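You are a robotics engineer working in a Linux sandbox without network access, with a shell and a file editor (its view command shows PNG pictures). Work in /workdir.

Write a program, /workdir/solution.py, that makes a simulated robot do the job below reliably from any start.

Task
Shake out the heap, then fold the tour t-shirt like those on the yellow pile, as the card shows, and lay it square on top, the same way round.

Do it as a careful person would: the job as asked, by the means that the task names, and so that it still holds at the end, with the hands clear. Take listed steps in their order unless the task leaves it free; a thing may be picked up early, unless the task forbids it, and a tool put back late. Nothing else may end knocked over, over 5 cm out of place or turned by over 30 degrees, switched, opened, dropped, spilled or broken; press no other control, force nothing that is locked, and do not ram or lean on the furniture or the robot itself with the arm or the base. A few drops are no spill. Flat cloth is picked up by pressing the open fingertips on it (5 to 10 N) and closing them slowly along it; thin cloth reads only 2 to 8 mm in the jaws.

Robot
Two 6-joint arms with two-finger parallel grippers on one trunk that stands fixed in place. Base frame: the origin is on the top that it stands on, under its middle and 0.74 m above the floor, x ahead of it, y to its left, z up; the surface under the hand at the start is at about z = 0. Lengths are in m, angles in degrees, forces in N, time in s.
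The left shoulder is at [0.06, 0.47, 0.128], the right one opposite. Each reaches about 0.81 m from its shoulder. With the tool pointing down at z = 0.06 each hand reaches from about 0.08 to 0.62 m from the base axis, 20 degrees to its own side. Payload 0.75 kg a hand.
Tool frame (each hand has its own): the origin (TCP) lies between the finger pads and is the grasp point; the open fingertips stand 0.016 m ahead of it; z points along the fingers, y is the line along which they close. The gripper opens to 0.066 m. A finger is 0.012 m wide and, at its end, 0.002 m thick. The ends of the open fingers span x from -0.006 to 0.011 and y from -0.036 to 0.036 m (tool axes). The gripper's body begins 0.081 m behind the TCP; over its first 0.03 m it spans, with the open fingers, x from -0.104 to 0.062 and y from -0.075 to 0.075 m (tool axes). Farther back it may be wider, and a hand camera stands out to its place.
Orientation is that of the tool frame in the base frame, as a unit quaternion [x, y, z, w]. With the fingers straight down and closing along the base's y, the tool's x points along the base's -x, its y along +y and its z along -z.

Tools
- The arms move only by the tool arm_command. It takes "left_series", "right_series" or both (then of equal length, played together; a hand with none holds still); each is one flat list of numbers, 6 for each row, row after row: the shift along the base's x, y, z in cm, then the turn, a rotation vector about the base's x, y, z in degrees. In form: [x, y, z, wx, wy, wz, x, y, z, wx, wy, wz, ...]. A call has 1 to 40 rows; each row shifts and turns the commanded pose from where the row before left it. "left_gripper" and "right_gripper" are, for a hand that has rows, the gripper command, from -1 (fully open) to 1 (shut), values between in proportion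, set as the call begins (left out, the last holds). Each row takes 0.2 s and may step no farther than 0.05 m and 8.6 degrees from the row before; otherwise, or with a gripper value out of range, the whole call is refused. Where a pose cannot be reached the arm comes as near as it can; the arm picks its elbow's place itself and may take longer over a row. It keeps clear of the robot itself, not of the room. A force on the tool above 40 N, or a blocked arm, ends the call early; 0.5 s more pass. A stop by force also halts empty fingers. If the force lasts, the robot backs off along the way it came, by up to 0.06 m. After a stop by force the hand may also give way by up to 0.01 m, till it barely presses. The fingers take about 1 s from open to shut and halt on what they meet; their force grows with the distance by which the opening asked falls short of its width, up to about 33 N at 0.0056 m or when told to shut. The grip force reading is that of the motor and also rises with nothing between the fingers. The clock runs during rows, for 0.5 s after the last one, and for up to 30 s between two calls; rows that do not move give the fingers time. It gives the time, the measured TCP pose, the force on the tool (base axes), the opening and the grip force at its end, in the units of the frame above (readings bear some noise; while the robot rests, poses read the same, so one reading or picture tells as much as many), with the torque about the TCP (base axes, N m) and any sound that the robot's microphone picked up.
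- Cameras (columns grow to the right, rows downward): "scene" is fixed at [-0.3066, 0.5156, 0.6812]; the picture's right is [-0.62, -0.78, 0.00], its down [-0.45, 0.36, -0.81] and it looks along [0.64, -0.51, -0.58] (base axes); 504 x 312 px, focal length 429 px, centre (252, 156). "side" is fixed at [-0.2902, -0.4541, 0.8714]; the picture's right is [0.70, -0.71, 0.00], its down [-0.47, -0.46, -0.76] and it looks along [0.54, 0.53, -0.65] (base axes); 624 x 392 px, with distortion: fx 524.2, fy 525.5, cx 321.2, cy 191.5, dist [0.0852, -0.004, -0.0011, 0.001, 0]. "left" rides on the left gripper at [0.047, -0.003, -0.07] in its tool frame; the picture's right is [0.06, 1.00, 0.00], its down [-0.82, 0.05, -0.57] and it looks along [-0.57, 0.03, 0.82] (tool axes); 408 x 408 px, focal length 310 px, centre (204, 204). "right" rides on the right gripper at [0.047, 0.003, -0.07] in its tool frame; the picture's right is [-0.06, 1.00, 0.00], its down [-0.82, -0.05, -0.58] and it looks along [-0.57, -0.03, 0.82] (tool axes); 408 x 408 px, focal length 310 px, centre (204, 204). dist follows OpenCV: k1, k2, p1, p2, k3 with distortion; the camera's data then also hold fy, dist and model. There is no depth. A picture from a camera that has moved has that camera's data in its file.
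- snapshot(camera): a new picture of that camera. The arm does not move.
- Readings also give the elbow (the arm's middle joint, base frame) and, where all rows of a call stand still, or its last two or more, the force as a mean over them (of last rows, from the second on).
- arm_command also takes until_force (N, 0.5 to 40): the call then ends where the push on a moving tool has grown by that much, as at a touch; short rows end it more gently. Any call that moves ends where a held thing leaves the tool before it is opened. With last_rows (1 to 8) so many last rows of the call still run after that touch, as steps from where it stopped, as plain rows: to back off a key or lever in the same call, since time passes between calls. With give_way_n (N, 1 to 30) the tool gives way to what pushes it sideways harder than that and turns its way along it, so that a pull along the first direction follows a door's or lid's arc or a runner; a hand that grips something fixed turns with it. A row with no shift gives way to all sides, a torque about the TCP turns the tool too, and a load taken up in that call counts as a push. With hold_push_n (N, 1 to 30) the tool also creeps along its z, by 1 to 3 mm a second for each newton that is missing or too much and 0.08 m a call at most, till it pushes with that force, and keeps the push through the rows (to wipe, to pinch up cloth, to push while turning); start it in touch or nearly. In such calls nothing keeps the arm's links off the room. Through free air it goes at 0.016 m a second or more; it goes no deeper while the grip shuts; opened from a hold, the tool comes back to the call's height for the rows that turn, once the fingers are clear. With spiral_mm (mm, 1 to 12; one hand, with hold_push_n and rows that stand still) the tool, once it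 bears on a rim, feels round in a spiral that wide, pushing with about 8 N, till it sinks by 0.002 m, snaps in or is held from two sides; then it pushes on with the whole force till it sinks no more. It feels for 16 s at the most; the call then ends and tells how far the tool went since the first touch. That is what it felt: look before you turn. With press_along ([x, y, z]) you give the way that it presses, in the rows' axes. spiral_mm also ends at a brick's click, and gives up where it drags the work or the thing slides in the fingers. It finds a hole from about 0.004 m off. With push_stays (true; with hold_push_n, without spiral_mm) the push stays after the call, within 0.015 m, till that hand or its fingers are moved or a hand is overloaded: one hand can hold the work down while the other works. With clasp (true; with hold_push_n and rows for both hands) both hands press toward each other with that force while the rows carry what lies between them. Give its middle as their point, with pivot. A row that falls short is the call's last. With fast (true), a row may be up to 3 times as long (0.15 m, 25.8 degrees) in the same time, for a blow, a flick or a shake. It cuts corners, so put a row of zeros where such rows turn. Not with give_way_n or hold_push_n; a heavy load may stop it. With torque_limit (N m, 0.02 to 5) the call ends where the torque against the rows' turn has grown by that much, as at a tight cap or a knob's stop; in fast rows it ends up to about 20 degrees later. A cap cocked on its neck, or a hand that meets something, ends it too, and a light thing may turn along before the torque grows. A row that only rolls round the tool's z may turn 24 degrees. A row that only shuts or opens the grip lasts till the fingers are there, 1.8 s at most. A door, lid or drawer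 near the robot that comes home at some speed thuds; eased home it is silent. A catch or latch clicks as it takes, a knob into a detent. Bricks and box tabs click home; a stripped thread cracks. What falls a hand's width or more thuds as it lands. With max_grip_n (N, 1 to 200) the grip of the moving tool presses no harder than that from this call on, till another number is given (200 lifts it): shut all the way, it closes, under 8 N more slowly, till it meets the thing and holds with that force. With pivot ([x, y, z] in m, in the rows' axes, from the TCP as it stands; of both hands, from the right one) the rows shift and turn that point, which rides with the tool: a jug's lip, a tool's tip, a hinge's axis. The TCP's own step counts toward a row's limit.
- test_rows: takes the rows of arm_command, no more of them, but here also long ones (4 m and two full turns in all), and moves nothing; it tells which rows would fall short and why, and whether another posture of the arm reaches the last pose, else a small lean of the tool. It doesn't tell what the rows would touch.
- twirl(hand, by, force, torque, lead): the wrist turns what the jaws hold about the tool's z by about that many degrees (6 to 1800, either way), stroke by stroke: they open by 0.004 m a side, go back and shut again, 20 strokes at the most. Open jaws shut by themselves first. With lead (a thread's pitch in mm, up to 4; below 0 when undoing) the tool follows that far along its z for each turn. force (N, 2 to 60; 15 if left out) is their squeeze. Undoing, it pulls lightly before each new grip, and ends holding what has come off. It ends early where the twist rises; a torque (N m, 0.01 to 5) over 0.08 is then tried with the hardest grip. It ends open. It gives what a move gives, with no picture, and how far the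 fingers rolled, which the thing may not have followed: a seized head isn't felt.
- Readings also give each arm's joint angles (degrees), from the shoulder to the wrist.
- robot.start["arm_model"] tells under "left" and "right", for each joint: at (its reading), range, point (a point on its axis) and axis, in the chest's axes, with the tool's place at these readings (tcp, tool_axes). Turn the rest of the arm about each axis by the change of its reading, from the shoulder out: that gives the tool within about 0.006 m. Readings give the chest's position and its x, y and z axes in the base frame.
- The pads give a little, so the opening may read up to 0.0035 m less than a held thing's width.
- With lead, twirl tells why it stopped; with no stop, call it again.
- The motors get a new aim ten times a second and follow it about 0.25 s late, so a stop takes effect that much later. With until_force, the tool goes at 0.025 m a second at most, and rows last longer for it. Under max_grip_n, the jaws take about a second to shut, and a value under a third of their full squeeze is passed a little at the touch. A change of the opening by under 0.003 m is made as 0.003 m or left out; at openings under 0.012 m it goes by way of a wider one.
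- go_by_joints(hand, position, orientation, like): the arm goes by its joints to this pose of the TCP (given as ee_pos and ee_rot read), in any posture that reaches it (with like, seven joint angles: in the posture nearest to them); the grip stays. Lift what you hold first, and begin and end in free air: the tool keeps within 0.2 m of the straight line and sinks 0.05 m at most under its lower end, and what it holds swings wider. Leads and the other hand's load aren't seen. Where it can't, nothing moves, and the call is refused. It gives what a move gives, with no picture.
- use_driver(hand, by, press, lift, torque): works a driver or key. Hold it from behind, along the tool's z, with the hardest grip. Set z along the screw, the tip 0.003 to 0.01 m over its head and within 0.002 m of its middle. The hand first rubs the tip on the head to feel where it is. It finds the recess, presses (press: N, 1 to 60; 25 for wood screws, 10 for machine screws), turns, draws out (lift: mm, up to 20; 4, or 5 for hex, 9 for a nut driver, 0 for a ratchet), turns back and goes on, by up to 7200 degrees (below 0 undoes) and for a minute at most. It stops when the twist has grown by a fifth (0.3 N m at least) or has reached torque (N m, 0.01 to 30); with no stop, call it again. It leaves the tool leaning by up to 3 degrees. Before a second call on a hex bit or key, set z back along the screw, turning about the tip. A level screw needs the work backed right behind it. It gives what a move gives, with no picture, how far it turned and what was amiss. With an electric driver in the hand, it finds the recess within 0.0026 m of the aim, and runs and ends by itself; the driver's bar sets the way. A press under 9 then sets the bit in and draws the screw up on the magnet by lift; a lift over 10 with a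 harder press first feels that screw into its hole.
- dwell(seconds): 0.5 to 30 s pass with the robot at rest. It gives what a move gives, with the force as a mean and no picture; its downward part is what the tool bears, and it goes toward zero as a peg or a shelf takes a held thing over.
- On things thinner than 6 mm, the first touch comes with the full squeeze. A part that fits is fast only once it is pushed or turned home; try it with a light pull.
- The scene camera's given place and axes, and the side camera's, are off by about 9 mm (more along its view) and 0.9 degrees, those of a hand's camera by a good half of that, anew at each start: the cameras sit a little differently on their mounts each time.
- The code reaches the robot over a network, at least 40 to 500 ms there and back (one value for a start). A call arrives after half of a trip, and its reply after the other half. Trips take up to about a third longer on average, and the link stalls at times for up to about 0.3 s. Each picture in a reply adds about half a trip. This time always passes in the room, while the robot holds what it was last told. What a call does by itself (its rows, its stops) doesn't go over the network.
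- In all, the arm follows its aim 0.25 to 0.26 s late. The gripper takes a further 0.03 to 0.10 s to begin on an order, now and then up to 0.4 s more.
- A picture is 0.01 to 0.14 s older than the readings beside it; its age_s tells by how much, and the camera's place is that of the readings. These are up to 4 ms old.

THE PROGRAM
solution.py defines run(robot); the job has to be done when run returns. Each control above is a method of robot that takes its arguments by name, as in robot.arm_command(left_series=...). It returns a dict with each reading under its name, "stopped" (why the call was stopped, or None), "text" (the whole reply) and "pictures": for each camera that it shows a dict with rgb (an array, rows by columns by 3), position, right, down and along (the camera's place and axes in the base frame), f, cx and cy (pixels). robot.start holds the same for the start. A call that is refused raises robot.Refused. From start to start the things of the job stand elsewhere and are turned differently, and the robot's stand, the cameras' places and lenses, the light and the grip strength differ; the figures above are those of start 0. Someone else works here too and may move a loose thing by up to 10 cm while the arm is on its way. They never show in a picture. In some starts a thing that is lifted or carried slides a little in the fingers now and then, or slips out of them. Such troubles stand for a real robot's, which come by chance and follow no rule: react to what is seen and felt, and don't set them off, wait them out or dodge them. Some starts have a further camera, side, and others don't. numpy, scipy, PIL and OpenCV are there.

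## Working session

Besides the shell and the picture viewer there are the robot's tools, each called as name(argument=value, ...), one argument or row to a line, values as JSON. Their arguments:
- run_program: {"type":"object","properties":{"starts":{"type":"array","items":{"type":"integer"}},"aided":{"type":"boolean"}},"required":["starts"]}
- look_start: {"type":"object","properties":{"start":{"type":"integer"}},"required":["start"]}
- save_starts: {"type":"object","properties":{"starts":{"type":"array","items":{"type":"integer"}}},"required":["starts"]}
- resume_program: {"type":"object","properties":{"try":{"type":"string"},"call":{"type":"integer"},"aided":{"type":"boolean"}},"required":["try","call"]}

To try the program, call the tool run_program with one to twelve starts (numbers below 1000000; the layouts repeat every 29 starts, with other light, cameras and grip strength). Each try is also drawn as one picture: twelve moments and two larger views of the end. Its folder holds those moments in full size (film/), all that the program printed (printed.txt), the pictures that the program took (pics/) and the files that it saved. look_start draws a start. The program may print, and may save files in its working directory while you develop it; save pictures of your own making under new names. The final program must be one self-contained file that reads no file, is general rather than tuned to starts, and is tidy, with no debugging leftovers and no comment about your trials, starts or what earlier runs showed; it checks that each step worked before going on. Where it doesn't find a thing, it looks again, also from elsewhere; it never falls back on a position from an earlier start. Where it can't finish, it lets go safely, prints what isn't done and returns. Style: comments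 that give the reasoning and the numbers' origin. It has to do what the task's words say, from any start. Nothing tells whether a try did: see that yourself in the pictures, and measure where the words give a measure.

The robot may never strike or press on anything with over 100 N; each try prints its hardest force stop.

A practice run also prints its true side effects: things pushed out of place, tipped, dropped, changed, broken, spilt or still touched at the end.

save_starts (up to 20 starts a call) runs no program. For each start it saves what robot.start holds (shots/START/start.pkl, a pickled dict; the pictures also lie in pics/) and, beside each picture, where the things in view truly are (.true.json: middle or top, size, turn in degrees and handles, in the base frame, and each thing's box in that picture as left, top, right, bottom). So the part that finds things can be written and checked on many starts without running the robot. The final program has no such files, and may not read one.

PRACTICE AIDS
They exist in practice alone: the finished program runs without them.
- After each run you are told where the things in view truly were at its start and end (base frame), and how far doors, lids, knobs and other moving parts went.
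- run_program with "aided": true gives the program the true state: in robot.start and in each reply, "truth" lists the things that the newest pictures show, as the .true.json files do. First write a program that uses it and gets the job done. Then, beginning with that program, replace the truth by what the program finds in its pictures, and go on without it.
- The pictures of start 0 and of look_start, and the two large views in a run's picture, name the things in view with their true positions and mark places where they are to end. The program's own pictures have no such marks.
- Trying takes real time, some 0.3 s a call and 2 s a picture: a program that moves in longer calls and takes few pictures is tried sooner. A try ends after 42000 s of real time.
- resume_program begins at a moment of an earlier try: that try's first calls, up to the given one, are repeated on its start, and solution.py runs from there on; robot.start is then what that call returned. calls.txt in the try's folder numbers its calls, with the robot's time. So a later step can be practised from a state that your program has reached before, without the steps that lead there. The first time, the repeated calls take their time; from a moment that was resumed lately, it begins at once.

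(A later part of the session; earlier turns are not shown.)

View /workdir/view/b.jpg

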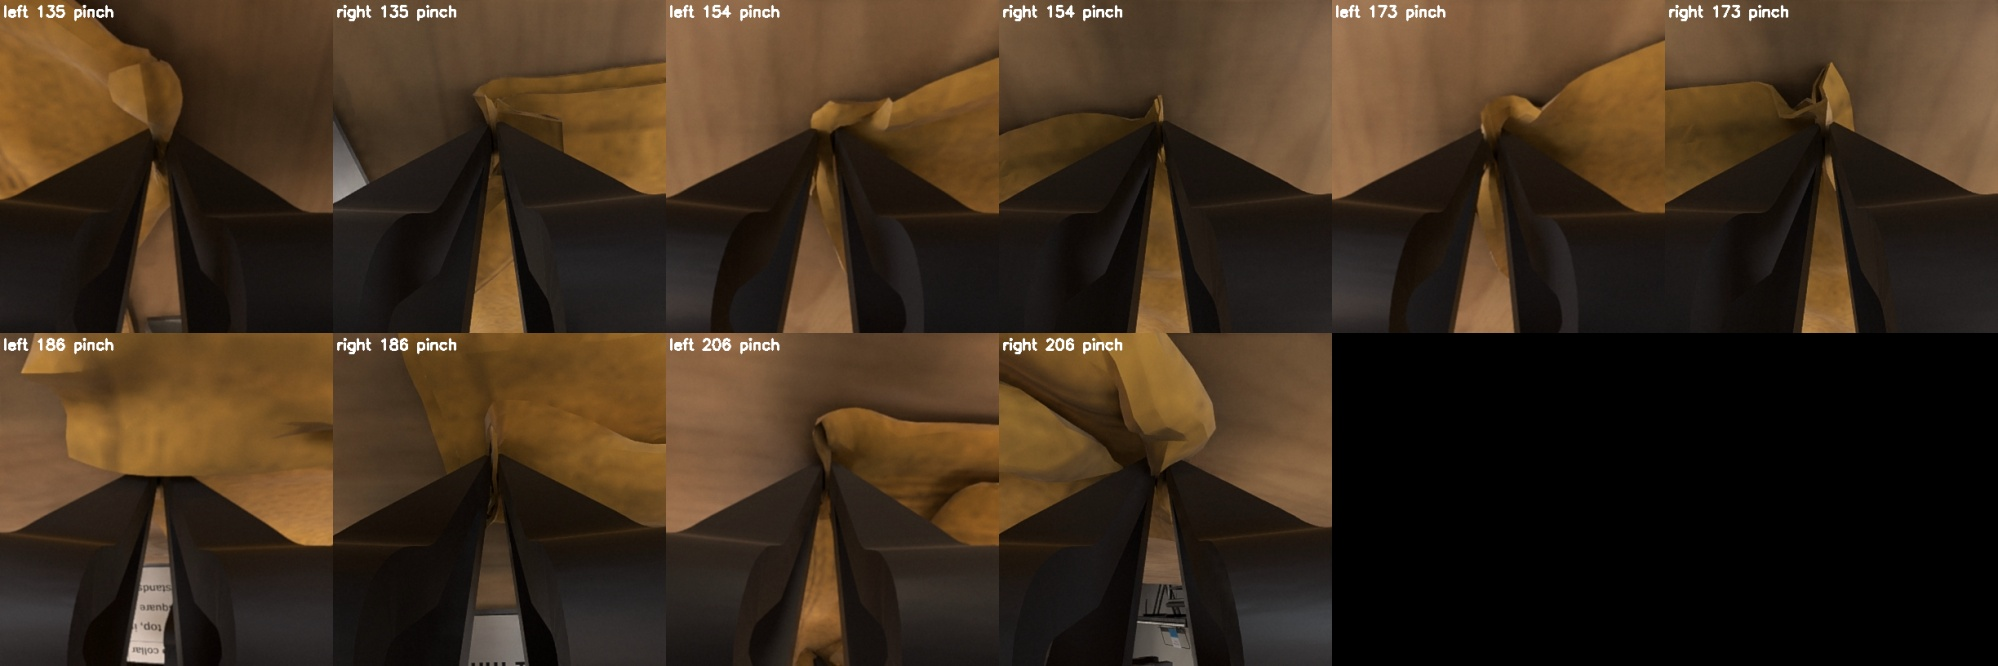

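View /workdir/runs/009_start2/film.png

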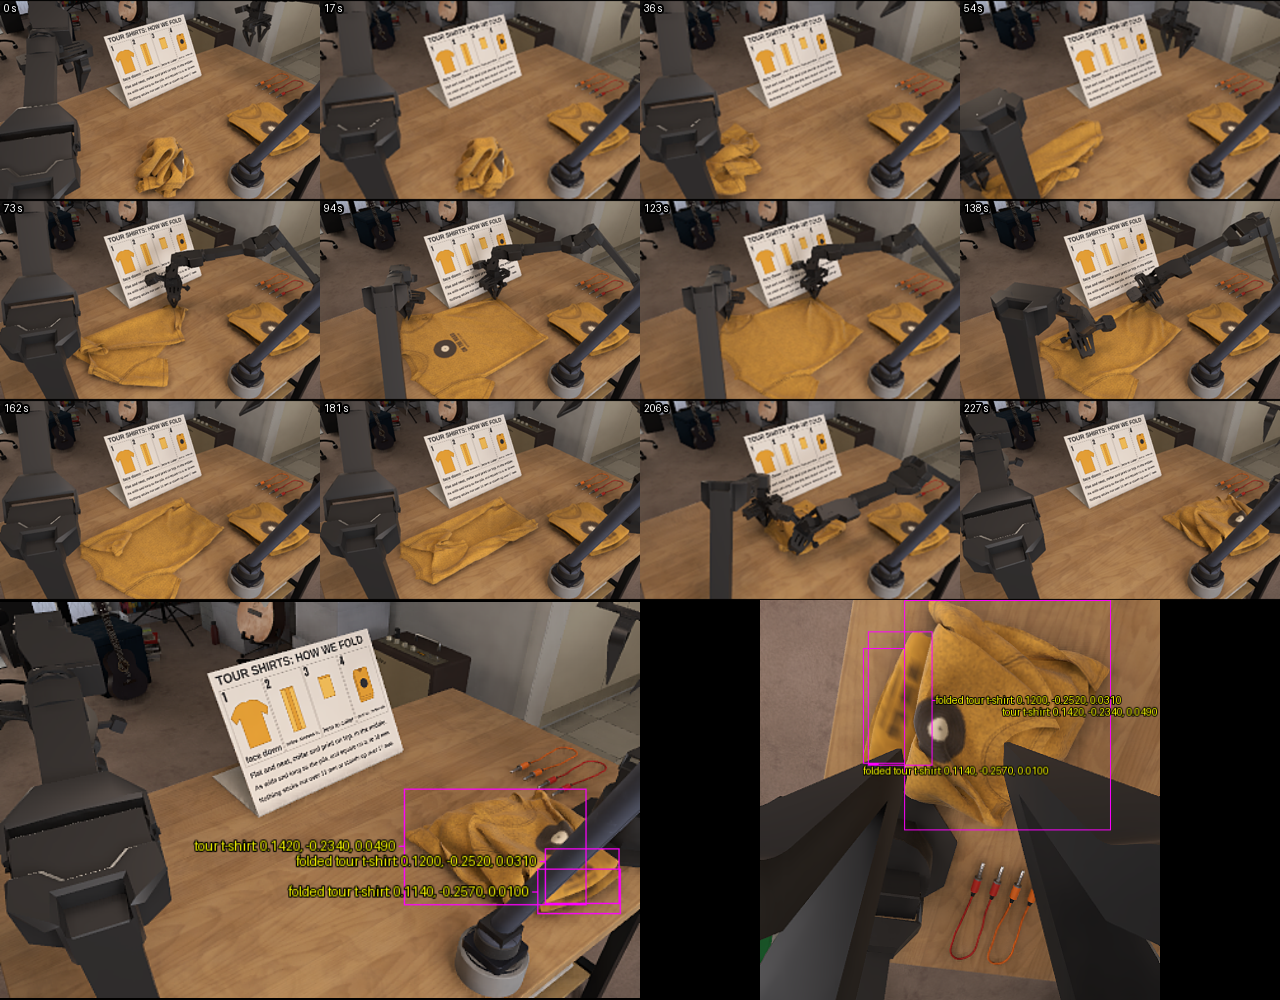

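```bash
cd /workdir; wc -l src/*.py dev/*.py; ls runs
```

```text
   146 src/10_kin.py
   242 src/20_cam.py
   188 src/30_arms.py
   203 src/40_see.py
    75 src/50_table.py
   101 src/60_hands.py
    60 src/70_job.py
   167 src/72_spread.py
   129 src/74_fold.py
    61 dev/ba0.py
    27 dev/ba1.py
     6 dev/build.py
    47 dev/cal_run.py
    31 dev/card.py
   220 dev/cloth.py
    13 dev/cmp.py
    13 dev/col.py
    32 dev/cov.py
     7 dev/crop.py
    10 dev/d1.py
     7 dev/d2.py
    12 dev/dims.py
     7 dev/dur.py
    23 dev/e1.py
    49 dev/ex.py
    15 dev/f1.py
   172 dev/fake.py
    18 dev/goA.py
    62 dev/goB.py
    10 dev/goS.py
    11 dev/hang.py
   202 dev/jit.py
    15 dev/k1.py
    30 dev/kin.py
    23 dev/lay.py
     8 dev/lib.py
    28 dev/logged.py
    13 dev/m.py
    21 dev/many.py
    19 dev/mont.py
    32 dev/o1.py
    35 dev/o2.py
     7 dev/pick.py
    23 dev/pile0.py
     9 dev/pile1.py
    10 dev/q.py
    12 dev/r1.py
    15 dev/r2.py
    25 dev/r3.py
    11 dev/r4.py
    23 dev/r5.py
    16 dev/r6.py
    12 dev/r7.py
    19 dev/rl.py
   167 dev/runA.py
    21 dev/s1.py
     8 dev/sheet.py
     8 dev/st.py
    13 dev/surv.py
    11 dev/sv.py
     8 dev/t1.py
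    27 dev/tips.py
    20 dev/top.py
    19 dev/tops.py
    13 dev/tryA.py
     9 dev/tryB.py
     9 dev/zoom.py
  3105 total
003_start22
004_start3
005_start3
006_start0
006_start1
006_start11
006_start12
006_start14
006_start18
006_start21
006_start23
006_start28
006_start5
006_start8
006_start9
007_start0
007_start1
007_start11
007_start18
007_start2
007_start21
007_start28
007_start3
007_start4
007_start5
007_start6
007_start8
008_start0
008_start11
008_start18
008_start21
008_start28
008_start8
009_start0
009_start1
009_start11
009_start18
009_start2
009_start21
009_start23
009_start28
009_start3
009_start5
009_start6
009_start8
```

```bash
cd /workdir; cat src/10_kin.py src/20_cam.py src/30_arms.py
```

```text
import itertools

import cv2
import numpy as np
from scipy.spatial import cKDTree
from scipy.spatial.transform import Rotation

HANDS = ("left", "right")
OTHER = {"left": "right", "right": "left"}
UP = np.array([0.0, 0.0, 1.0])


class Trouble(Exception):
    """A step did not have the effect that it should have had."""


# ---------------------------------------------------------------- geometry

def rx(deg):
    c, s = np.cos(np.radians(deg)), np.sin(np.radians(deg))
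    return np.array([[1, 0, 0], [0, c, -s], [0, s, c]])


def ry(deg):
    c, s = np.cos(np.radians(deg)), np.sin(np.radians(deg))
    return np.array([[c, 0, s], [0, 1, 0], [-s, 0, c]])


def rz(deg):
    c, s = np.cos(np.radians(deg)), np.sin(np.radians(deg))
    return np.array([[c, -s, 0], [s, c, 0], [0, 0, 1]])


def turn(vector):
    """Rotation matrix of a rotation vector in degrees."""
    return cv2.Rodrigues(np.radians(np.asarray(vector, float)))[0]


def turn_vector(matrix):
    return Rotation.from_matrix(matrix).as_rotvec(degrees=True)


def unit(v):
    v = np.asarray(v, float)
    return v / np.maximum(np.linalg.norm(v, axis=-1, keepdims=True), 1e-12)


def length(v):
    return np.linalg.norm(v, axis=-1)


def heading(v):
    return np.degrees(np.arctan2(v[1], v[0]))


def toward(deg):
    return rz(deg)[:2, 0]


def wrap(deg):
    return (deg + 180) % 360 - 180


def at(xy, z):
    return np.array([xy[0], xy[1], z], float)


# -------------------------------------------------------------- kinematics
# Link lengths, the upper arm's crank angle and the joint ranges are those of
# robot.start["arm_model"], less its third joint, which is locked.

SHOULDER = {"left": np.array([0.06, 0.47, 0.128]), "right": np.array([0.06, -0.47, 0.128])}
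UPPER_ARM, FOREARM, HAND, CRANK = 0.3059, 0.300, 0.1997, 11.25
JOINT_LOW = np.array([-175.0, -104, 2, -175, -105, -175])
JOINT_HIGH = np.array([175.0, 70, 178, 175, 126, 175])
FLANGE = np.array([[0.0, 0, 1], [0, 1, 0], [-1, 0, 0]])
TIP = 0.016          # the fingertips stand this far ahead of the TCP
FULL_OPENING = 0.066


def links(hand, q):
    """Elbow, wrist, TCP and tool axes at the joint angles q (right-handed on both arms)."""
    fore = rz(q[0]) @ ry(q[1] + q[2] - 90)
    elbow = SHOULDER[hand] + rz(q[0]) @ ry(q[1] + CRANK)[:, 2] * UPPER_ARM
    wrist = elbow + fore[:, 0] * FOREARM
    axes = fore @ rx(q[3]) @ ry(q[4]) @ rx(q[5]) @ FLANGE
    return elbow, wrist, wrist + axes[:, 2] * HAND, axes


def joints(hand, pos, axes):
    """Joint angles for a pose, elbow up and wrist bent forward; beyond reach, the arm is straight."""
    w = pos - axes[:, 2] * HAND - SHOULDER[hand]
    d = np.clip(length(w), 0.05, UPPER_ARM + FOREARM - 1e-6)
    raised = np.arccos((UPPER_ARM**2 + d * d - FOREARM**2) / (2 * UPPER_ARM * d))
    shoulder = np.degrees(np.arctan2(length(w[:2]), w[2]) - raised) - CRANK
    elbow = np.degrees(np.arccos((d * d - UPPER_ARM**2 - FOREARM**2) / (2 * UPPER_ARM * FOREARM))) + CRANK
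    m = (rz(heading(w)) @ ry(shoulder + elbow - 90)).T @ axes @ FLANGE.T
    wrist = [np.arctan2(m[1, 0], -m[2, 0]), np.arccos(np.clip(m[0, 0], -1, 1)), np.arctan2(m[0, 1], m[0, 2])]
    return np.array([heading(w), shoulder, elbow, *np.degrees(wrist)])


# A pose is [x, y, z, out, side, roll]: the TCP, how far the fingers lean from straight down
# (away from the shoulder, and to the left of that) and their roll; at roll 0 they close across
# the arm's own upright plane. Straight lines between such poses never wind the wrist up.

DOWN = ry(90) @ FLANGE
WRIST_REACH = UPPER_ARM + FOREARM - 0.018     # a quite straight elbow follows badly


def place(point, out=0.0, side=0.0, roll=0.0):
    return np.r_[point, out, side, roll].astype(float)


def bearing(hand, point):
    return heading(np.asarray(point)[:2] - SHOULDER[hand][:2])


def axes_of(hand, pose):
    return rz(bearing(hand, pose)) @ turn((pose[4], -pose[3], 0)) @ DOWN @ rz(pose[5])


def pose_of(hand, pos, axes):
    local = rz(-bearing(hand, pos)) @ axes
    lean = unit(np.cross(-UP, local[:, 2])) * np.degrees(np.arccos(np.clip(-local[2, 2], -1, 1)))
    return place(pos, -lean[1], lean[0], heading((DOWN.T @ turn(-lean) @ local)[:, 0]))


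def beyond(hand, pose, count=6):
    """How far a pose is out of reach in metres; a degree past the range of the first joints counts 1 mm."""
    axes = axes_of(hand, pose)
    q = joints(hand, pose[:3], axes)
    past = np.maximum(JOINT_LOW + 3 - q, q - JOINT_HIGH + 3)[:count].max()
    return max(length(pose[:3] - axes[:, 2] * HAND - SHOULDER[hand]) - WRIST_REACH, past / 1000, 0)


def eased(hand, pose):
    """The pose, leaning as much farther out as its place calls for, rolled within range, or else drawn in."""
    pose = np.array(pose, float)
    outward = pose[:3] - SHOULDER[hand]
    straight = np.degrees(np.arctan2(length(outward[:2]), -outward[2]))
    while beyond(hand, pose, 5) > 0 and pose[3] < straight - 15:    # short of the wrist's singularity
        pose[3] += 1
    rolled = pose[5] + wrap(joints(hand, pose[:3], axes_of(hand, pose))[5] - pose[5])
    pose[5] += np.clip(rolled, -170, 170) - rolled
    pose[:2] -= unit(outward[:2]) * beyond(hand, pose)
    return pose
# ----------------------------------------------------------------- cameras

# The hand cameras' nominal place and axes (right, down, along) in the tool frame.
MOUNT = {hand: (np.array([0.047, -0.003 * s, -0.070]), rz(-3.46 * s) @ ry(-35.07) @ rz(90))
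         for hand, s in (("left", 1), ("right", -1))}

# Maps of the table top: rows run toward -x, columns toward -y, over all that the hands reach.
CELL = 0.002
MAP_CORNER = np.array([0.76, 0.70])
MAP_SHAPE = (440, 640)


def map_xy(cells):
    """Table coordinates of map cells given as (column, row)."""
    return MAP_CORNER - CELL * np.asarray(cells, float)[..., ::-1]


def map_cell(xy):
    return ((MAP_CORNER - np.asarray(xy, float)[..., :2]) / CELL)[..., ::-1]


class Picture:
    """A picture without lens distortion, with the pose of its camera as given and as corrected."""

    def __init__(self, name, data, opening=FULL_OPENING):
        self.name, self.opening = name, opening
        # Pixel centres lie at whole numbers here, so the given centre moves by half a pixel.
        self.lens = np.array([[data["f"], 0, data["cx"] - 0.5],
                              [0, data.get("fy", data["f"]), data["cy"] - 0.5], [0, 0, 1]])
        self.rgb = np.ascontiguousarray(data["rgb"], dtype=np.uint8)
        if data.get("dist") is not None:
            self.rgb = cv2.undistort(self.rgb, self.lens, np.asarray(data["dist"], float))
        u, _, vt = np.linalg.svd(np.column_stack([data["right"], data["down"], data["along"]]))
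        self.given = np.asarray(data["position"], float), u @ vt
        self.pos, self.axes = self.given

    def project(self, points):
        p = (np.asarray(points) - self.pos) @ self.axes @ self.lens.T
        return p[..., :2] / np.maximum(p[..., 2:], 1e-4)

    def rays(self, pixels):
        p = (np.asarray(pixels, float) - self.lens[:2, 2]) / np.diag(self.lens)[:2]
        return p @ self.axes[:, :2].T + self.axes[:, 2]

    def on_plane(self, pixels, point=(0, 0, 0), normal=UP):
        d = self.rays(pixels)
        return self.pos + d * ((point - self.pos) @ normal / (d @ normal))[..., None]

    def onto(self, image, origin, column_step, row_step, shape):
        """The image as it falls on a plane in the room; nothing from behind the camera."""
        h = self.lens @ self.axes.T @ np.column_stack([column_step, row_step, origin - self.pos])
        out = cv2.warpPerspective(image, h, shape[::-1], flags=cv2.INTER_LINEAR | cv2.WARP_INVERSE_MAP)
        out[h[2, 0] * np.arange(shape[1]) + h[2, 1] * np.arange(shape[0])[:, None] + h[2, 2] < 0.02] = 0
        return out

    def on_map(self, image, z=0.0):
        return self.onto(image, at(MAP_CORNER, z), (0, -CELL, 0), (-CELL, 0, 0), MAP_SHAPE)


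def blur(image, sigma):
    return cv2.GaussianBlur(np.asarray(image, np.float32), (0, 0), sigma)


def disc(radius):
    return cv2.getStructuringElement(cv2.MORPH_ELLIPSE, (2 * radius + 1, 2 * radius + 1))


def grow(mask, radius):
    return cv2.dilate(mask.astype(np.uint8), disc(radius)) > 0


def shrink(mask, radius):
    return cv2.erode(mask.astype(np.uint8), disc(radius)) > 0


def grain(picture):
    """The wood's grain as a map of even contrast, and where bare wood is seen."""
    top = picture.on_map(picture.rgb).astype(np.float32) + 1
    soft = blur(top, 1)
    saturation = 1 - soft[..., 2] / soft[..., 0]
    # Robot, card and floor are grey; of the rest, the wood is the least saturated large part.
    wood = (saturation > 0.25) & (soft[..., 0] > 50)
    if wood.any():
        wood &= abs(saturation - np.percentile(saturation[wood], 35)) < 0.1
    wood = shrink(wood, 3).astype(np.float32)
    shade = np.log(top[..., 1] + top[..., 2] + top[..., 0]) * wood
    band = (blur(shade, 0.9) / (blur(wood, 0.9) + 1e-3) - blur(shade, 4) / (blur(wood, 4) + 1e-3)) * wood
    return band / np.sqrt(cv2.blur(band * band, (27, 27)) + 1e-5), wood


def grain_matches(first, second, search, most=40, half=24):
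    """Table points in two grain maps that show the same patch of wood, search cells apart at most."""
    shared = cv2.blur(first[1] * second[1], (2 * half, 2 * half))
    edge = half + search
    spots = np.argwhere(shared[edge:-edge:half, edge:-edge:half] > 0.75) * half + edge
    found = []
    for r, c in spots[np.linspace(0, len(spots) - 1, min(most, len(spots))).astype(int)]:
        score = cv2.matchTemplate(second[0][r - edge:r + edge, c - edge:c + edge],
                                  first[0][r - half:r + half, c - half:c + half], cv2.TM_CCOEFF_NORMED)
        i, j = np.unravel_index(score.argmax(), score.shape)
        if score[i, j] > 0.5 and 0 < min(i, j) and max(i, j) < 2 * search:
            peak = [0.5 * (s[0] - s[2]) / (s[0] - 2 * s[1] + s[2] - 1e-9)
                    for s in (score[i, j - 1:j + 2], score[i - 1:i + 2, j])]
            found.append([at(map_xy((c, r)), 0), at(map_xy(np.array([c + j, r + i]) - search + peak), 0)])
    return np.array(found).reshape(-1, 2, 3)


def table_point_slopes(picture, pixels):
    """Table points under pixels, and their change with the camera's shift (m) and turn (degrees)."""
    points = picture.on_plane(pixels)
    arm = points - picture.pos
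    moved = np.concatenate([np.broadcast_to(np.eye(3), (len(arm), 3, 3)),
                            np.radians(np.cross(np.eye(3), arm[:, None]))], axis=1)
    slopes = moved[..., :2] - moved[..., 2:] * (arm[:, None, :2] / arm[:, None, 2:])
    return points[:, :2], slopes.transpose(0, 2, 1)


def fingertip_pixels(pictures):
    """For each open finger, the innermost column and the topmost row of its dark outline."""
    red = np.median([p.rgb[..., 0] for p in pictures], axis=0).astype(np.float32)
    # Open fingers come in from both sides at mid height and leave the middle free.
    level = (np.median(red[100:180, 140:270]) + np.median(red[190:230, np.r_[15:45, 363:393]])) / 2
    parts = cv2.connectedComponents((cv2.resize(red, None, fx=4, fy=4) < level).astype(np.uint8))[1]
    found = []
    for sign, column in ((1, 30), (-1, 378)):
        v, u = (np.array(np.nonzero(parts == parts[4 * 205, 4 * column])) + 0.5) / 4 - 0.5
        found += [sign * np.sort(sign * u)[-20:].mean(), np.sort(v)[:20].mean()]
    return np.array(found)


class Calibration:
    """What is off in the arms' readings and the cameras' mounts, found from the wood's grain.

    All cameras see the same table top, so all their maps of it have to agree. The
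    unknowns of an arm are its joints' zeros, a shift of the whole arm and its
    camera's mount; those of a fixed camera are its shift and turn. Their spreads (degrees
    and metres) follow the tolerances in the robot's description.
    """
    ARM_SPREAD = np.r_[0.4, 0.25, 0.25, 2.5, 1.5, 1.5, [0.0015] * 3, [0.005] * 3, [0.4] * 3]
    FIXED_SPREAD = np.r_[[0.007] * 3, [0.7] * 3]
    PLAY = np.r_[[0.0005] * 3, [0.1] * 3]     # what is left over in any one hand picture

    def __init__(self, names):
        self.errors = {n: np.zeros(len(self.ARM_SPREAD) if n in HANDS else 6) for n in names}

    def true_tool(self, hand, pos, axes, e=None):
        """Where the tool truly is when it reads pos and axes."""
        e = self.errors[hand] if e is None else e
        q = joints(hand, pos, axes)
        true_pos, true_axes = links(hand, q + e[:6])[2:]
        return pos + true_pos - links(hand, q)[2] + e[6:9], true_axes

    def reading_for(self, hand, pos, axes):
        """What the tool has to read in order to be truly at pos and axes."""
        read_pos, read_axes = pos, axes
        for _ in range(2):
            got_pos, got_axes = self.true_tool(hand, read_pos, read_axes)
            read_pos, read_axes = read_pos + pos - got_pos, axes @ got_axes.T @ read_axes
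        return read_pos, read_axes

    def mount(self, hand, e=None):
        e = self.errors[hand] if e is None else e
        return MOUNT[hand][0] + e[9:12], turn(e[12:]) @ MOUNT[hand][1]

    def camera(self, picture, e=None):
        e = self.errors[picture.name] if e is None else e
        pos, axes = picture.given
        if picture.name not in HANDS:
            return pos + e[:3], turn(e[3:]) @ axes
        tool = axes @ MOUNT[picture.name][1].T
        pos, tool = self.true_tool(picture.name, pos - tool @ MOUNT[picture.name][0], tool, e)
        offset, axes = self.mount(picture.name, e)
        return pos + tool @ offset, tool @ axes

    def correct(self, picture):
        picture.pos, picture.axes = self.camera(picture)
        return picture

    def tip_pixels(self, picture, e):
        """What fingertip_pixels should give: the two corners of each finger's 12 mm wide end."""
        offset, axes = self.mount(picture.name, e)
        corners = np.array([[x, y * FULL_OPENING / 2, TIP] for y in (-1, 1) for x in (-0.004, 0.008)])
        p = (corners - offset) @ axes @ picture.lens.T
        return p[[0, 1, 2, 3], [0, 1, 0, 1]] / p[:, 2]

    def fit(self, pictures):
        """Adjust all unknowns to the pictures; returns the number of matches and their median miss."""
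        tips = {h: fingertip_pixels([p for p in pictures if p.name == h]) for h in HANDS}
        play = np.zeros((len(pictures), 6))
        # 6 degrees seen from 0.4 m are 21 cells; once roughly fitted, a short search is safer.
        for search in (22, 6):
            maps = [grain(p) for p in pictures]
            pairs = []
            for i, first in enumerate(pictures):
                for j, second in enumerate(pictures[:i]):
                    m = grain_matches(maps[i], maps[j], search)
                    if len(m) > 2:
                        pairs.append((i, first.project(m[:, 0]), j, second.project(m[:, 1])))
            if not pairs:
                return 0, np.inf
            for tolerance in np.geomspace(search * CELL / 2, 0.001, 5):
                misses = self.improve(pictures, pairs, tips, play, tolerance)
        return len(misses), float(np.median(misses))

    def improve(self, pictures, pairs, tips, play, tolerance):
        """One Gauss-Newton step, in which matches that miss by more than the tolerance count little."""
        names, n = list(self.errors), 6 * len(pictures)
        ends = n + np.cumsum([len(self.errors[k]) for k in names])
        part = {k: slice(end - len(self.errors[k]), end) for k, end in zip(names, ends)}
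        spread = np.concatenate([self.PLAY * (1 if p.name in HANDS else 0.01) for p in pictures]
                                + [self.ARM_SPREAD if k in HANDS else self.FIXED_SPREAD for k in names])
        chain = np.eye(n, len(spread)) * spread    # camera poses by unknowns, in units of their spread
        for i, p in enumerate(pictures):
            pos, axes = self.camera(p)
            moved = [self.camera(p, self.errors[p.name] + d) for d in np.diag(0.1 * spread[part[p.name]])]
            chain[6 * i:6 * i + 6, part[p.name]] = 10 * np.hstack(
                [[m[0] - pos for m in moved], turn_vector([m[1] @ axes.T for m in moved])]).T
        normal, pull, misses = np.zeros((n, n)), np.zeros(n), []
        for i, first, j, second in pairs:
            (a, da), (b, db) = table_point_slopes(pictures[i], first), table_point_slopes(pictures[j], second)
            misses += list(length(a - b))
            weight = 1 / np.hypot(tolerance, length(a - b))
            slopes = (np.concatenate([da, -db], axis=2) * weight[:, None, None]).reshape(-1, 12)
            index = np.r_[6 * i:6 * i + 6, 6 * j:6 * j + 6]
            normal[np.ix_(index, index)] += slopes.T @ slopes
            pull[index] += slopes.T @ ((a - b) * weight[:, None]).ravel()
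        state = np.concatenate([play.ravel()] + [self.errors[k] for k in names]) / spread
        normal, pull = chain.T @ normal @ chain + np.eye(len(state)), chain.T @ pull + state
        for hand in HANDS:
            p, e = next(p for p in pictures if p.name == hand), self.errors[hand]
            now = self.tip_pixels(p, e)
            slopes = 10 * np.array([self.tip_pixels(p, e + d) - now for d in np.diag(0.1 * self.ARM_SPREAD)]).T
            if abs(now - tips[hand]).max() < 60:    # farther off than any mount: not the fingers
                normal[part[hand], part[hand]] += slopes.T @ slopes / 4
                pull[part[hand]] += slopes.T @ (now - tips[hand]) / 4
        state = (state - np.linalg.solve(normal, pull)) * spread
        play[:] = state[:n].reshape(-1, 6)
        self.errors = {k: state[part[k]] for k in names}
        for p, rest in zip(pictures, play):
            pos, axes = self.camera(p)
            p.pos, p.axes = pos + rest[:3], turn(rest[3:]) @ axes
        return misses
# -------------------------------------------------------------------- room

class Room:
    """What the arms have to keep clear of: card, pile, table, the cameras' post and each other."""
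    MARGIN = 0.012
    # Balls (x, y, z, radius in tool axes) that fill the gripper's extents as described.
    GRIPPER = np.array([[0, -0.053, -0.098, 0.022], [0, 0.053, -0.098, 0.022], [0.037, 0, -0.1, 0.025],
                        [-0.078, 0, -0.103, 0.027], [-0.04, 0, -0.108, 0.03], [0, 0, -0.115, 0.037],
                        [0, 0, -0.16, 0.037], [0, -0.035, -0.045, 0.016], [0, 0.035, -0.045, 0.016]])
    POST, POST_FOOT, ARM_FOOT = 0.025, 0.05, 0.095      # radii
    # Small steps of a pose that count alike: leaning is preferred to leaving the place.
    STEPS = np.diag([0.0005, 0.0005, 0, 1, 1, 0])[[0, 1, 3, 4]]

    def __init__(self, solid=((9.0, 9.0, 0.0),)):
        self.solid = cKDTree(solid)

    def balls(self, hand, pose):
        axes = axes_of(hand, pose)
        elbow, wrist = links(hand, joints(hand, pose[:3], axes))[:2]
        return (np.vstack([pose[:3] + self.GRIPPER[:, :3] @ axes.T, np.linspace(wrist, elbow, 10)]),
                np.r_[self.GRIPPER[:, 3], np.full(10, 0.035)])

    def gap(self, poses):
        """The least clearance of one or both arms; the fingertips themselves may touch."""
        balls = {h: self.balls(h, p) for h, p in poses.items()}
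        gaps = []
        for hand, (points, radii) in balls.items():
            post = length(points[:, :2]) - np.where(points[:, 2] < 0.08, self.POST_FOOT, self.POST)
            foot = np.where(points[:, 2] < 0.19, length(points[:, :2] - SHOULDER[hand][:2]) - self.ARM_FOOT, 1)
            gaps.append((np.min([post, foot, points[:, 2], self.solid.query(points)[0]], axis=0) - radii).min())
        return min(*gaps, self.between(*balls.values()))

    @staticmethod
    def between(first, second=None):
        return (length(first[0][:, None] - second[0]) - first[1][:, None] - second[1]).min() if second else np.inf

    def cleared(self, poses, movable):
        """The poses, with those of the movable hands leaned and shifted till they are in reach and clear."""
        poses = {h: eased(h, p) if h in movable else p for h, p in poses.items()}
        for _ in range(12):
            gap = self.gap(poses)
            if gap > self.MARGIN - 0.002:
                break
            gains = np.array([[self.gap({**poses, h: eased(h, poses[h] + s)}) - gap for s in self.STEPS]
                              for h in movable])
            if not gains.any():
                break
            steps = gains * min((self.MARGIN - gap) / (gains**2).sum(), 8 / abs(gains).max())
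            poses.update({h: eased(h, poses[h] + s @ self.STEPS) for h, s in zip(movable, steps)})
        return poses


# -------------------------------------------------------------------- arms

ROW = 0.2                           # seconds
PLAIN_ROW, FAST_ROW = (0.049, 8.4), (0.147, 25.0)     # a little under the limits of a row
BRISK, CALM, GENTLE = 0.45, 0.24, 0.12    # speeds in m/s


class Arms:
    """Both arms, with the poses that they were last sent to, all in true (calibrated) terms."""

    def __init__(self, robot):
        self.robot, self.reply = robot, robot.start
        self.calibration = Calibration(set(robot.start["pictures"]) | set(HANDS))
        self.room = Room()
        self.opening = {h: robot.start[h + "_width"] for h in HANDS}
        self.aim, self.pose = {}, {}
        self.take_readings()

    def take_readings(self):
        """After a stop the robot aims at where its hands are, and so must the next rows."""
        self.aim = {h: (np.array(self.reply[h + "_ee_pos"], float),
                        Rotation.from_quat(self.reply[h + "_ee_rot"]).as_matrix()) for h in HANDS}
        self.update_poses()

    def update_poses(self):
        self.pose = {h: pose_of(h, *self.calibration.true_tool(h, *self.aim[h])) for h in HANDS}

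    def width(self, hand):
        return self.reply[hand + "_width"]

    def holds(self, hand):
        """Empty shut jaws read 0, and cloth in them 2 mm or more."""
        return self.opening[hand] == 0 and self.width(hand) > 0.0007

    def move(self):
        return Move(self)

    def play(self, paths, openings):
        """Run one row for each pose of the paths; returns why the robot stopped, if it did."""
        moving = [h for h in HANDS if h in openings or np.ptp(paths[h], axis=0).any()]
        aims = {h: [self.aim[h]] + [self.calibration.reading_for(h, p[:3], axes_of(h, p)) for p in paths[h][1:]]
                for h in moving or HANDS}
        rows = np.array([[np.r_[b[0] - a[0], turn_vector(b[1] @ a[1].T)] for a, b in zip(aim, aim[1:])]
                         for aim in aims.values()])
        steps = np.stack([length(rows[..., :3]), length(rows[..., 3:])], axis=-1).max(axis=0)
        options = {"fast": True} if (steps > PLAIN_ROW).any() else {}
        parts = np.maximum(np.ceil((steps / FAST_ROW).max(axis=1)), 1).astype(int)
        rows = np.repeat(rows / parts[:, None], parts, axis=1) * [100, 100, 100, 1, 1, 1]
        options.update({h + "_gripper": 1 - 2 * w / FULL_OPENING for h, w in openings.items()})
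        self.opening.update(openings)
        text = ""
        for first in range(0, rows.shape[1], 40):
            series = {h + "_series": r[first:first + 40].ravel().round(4).tolist() for h, r in zip(aims, rows)}
            self.reply = self.robot.arm_command(**series, **options)
            text += self.reply["text"]
            if self.reply["stopped"]:
                self.take_readings()
                return self.reply["stopped"]
        for hand in aims:
            self.aim[hand], self.pose[hand] = aims[hand][-1], paths[hand][-1]
            if hand + " hand out of reach" in text:
                self.anchor(hand)
        return None

    def anchor(self, hand):
        """A row that falls short shifts all that follow it; a move by joints sets the aim right again."""
        pos, axes = self.aim[hand]
        try:
            self.reply = self.robot.go_by_joints(
                hand=hand, position=pos.tolist(), orientation=Rotation.from_matrix(axes).as_quat().tolist(),
                like=list(self.reply[hand + "_joint angles"]))
        except self.robot.Refused:
            self.take_readings()


class Move:
    """Legs of a movement of both hands, gathered so that they run without a halt between them."""

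    def __init__(self, arms):
        self.arms = arms
        self.paths = {h: [arms.pose[h]] for h in HANDS}
        self.last = dict(arms.pose)

    def to(self, goals, speed=BRISK, rows=None):
        """A straight leg to a pose, or to a point with the fingers as they are, for each hand named."""
        room, named = self.arms.room, list(goals)
        self.last.update({h: np.r_[g, self.last[h][len(g):]] for h, g in goals.items()})
        first = {h: path[-1] for h, path in self.paths.items()}
        final = room.cleared({**first, **{h: self.last[h] for h in named}}, named)
        steps = {h: final[h] - first[h] for h in HANDS}
        if rows is None:
            rows = max(int(np.ceil(max(length(s[:3]) / (speed * ROW), length(s[3:]) / 21, 0.1)))
                       for s in steps.values())
        for k in range(1, rows + 1):
            poses = room.cleared({h: first[h] + steps[h] * k / rows for h in HANDS}, named)
            for hand in HANDS:
                self.paths[hand].append(poses[hand])
        return self

    def by(self, shift, hands=HANDS, speed=BRISK, rows=None):
        return self.to({h: self.last[h][:3] + shift for h in hands}, speed, rows)

    def wait(self, seconds):
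        for path in self.paths.values():
            path += [path[-1]] * round(seconds / ROW)
        return self

    def run(self, openings=None):
        return self.arms.play(self.paths, openings or {})


def fingertips(axes, opening):
    """The corners of both fingers' ends, from the TCP."""
    return np.array([[x, y * opening / 2, TIP] for x in (-0.004, 0.008) for y in (-1, 1)]) @ axes.T


def touching(hand, xy, axes, opening):
    """The pose with the middle between the fingertips over xy and the lowest of them on the table."""
    tips = fingertips(axes, opening)
    return pose_of(hand, at(xy - tips.mean(axis=0)[:2], -tips[:, 2].min()), axes)


def raised(poses, height):
    return {h: p + [0, 0, height, 0, 0, 0] for h, p in poses.items()}


def viewing(hand, point, target, roll):
    """The pose at point, near the roll given, that shows the target just clear of the fingertips."""
    offset, camera = MOUNT[hand]
    axes = axes_of(hand, place(point, roll=roll))
    for _ in range(3):
        sight = unit(target - point - axes @ offset)
        axes = turn(np.degrees(np.cross(axes @ camera @ unit((0, -0.2, 1)), sight))) @ axes
    pose = pose_of(hand, point, axes)
    pose[5] = roll
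    return pose
```

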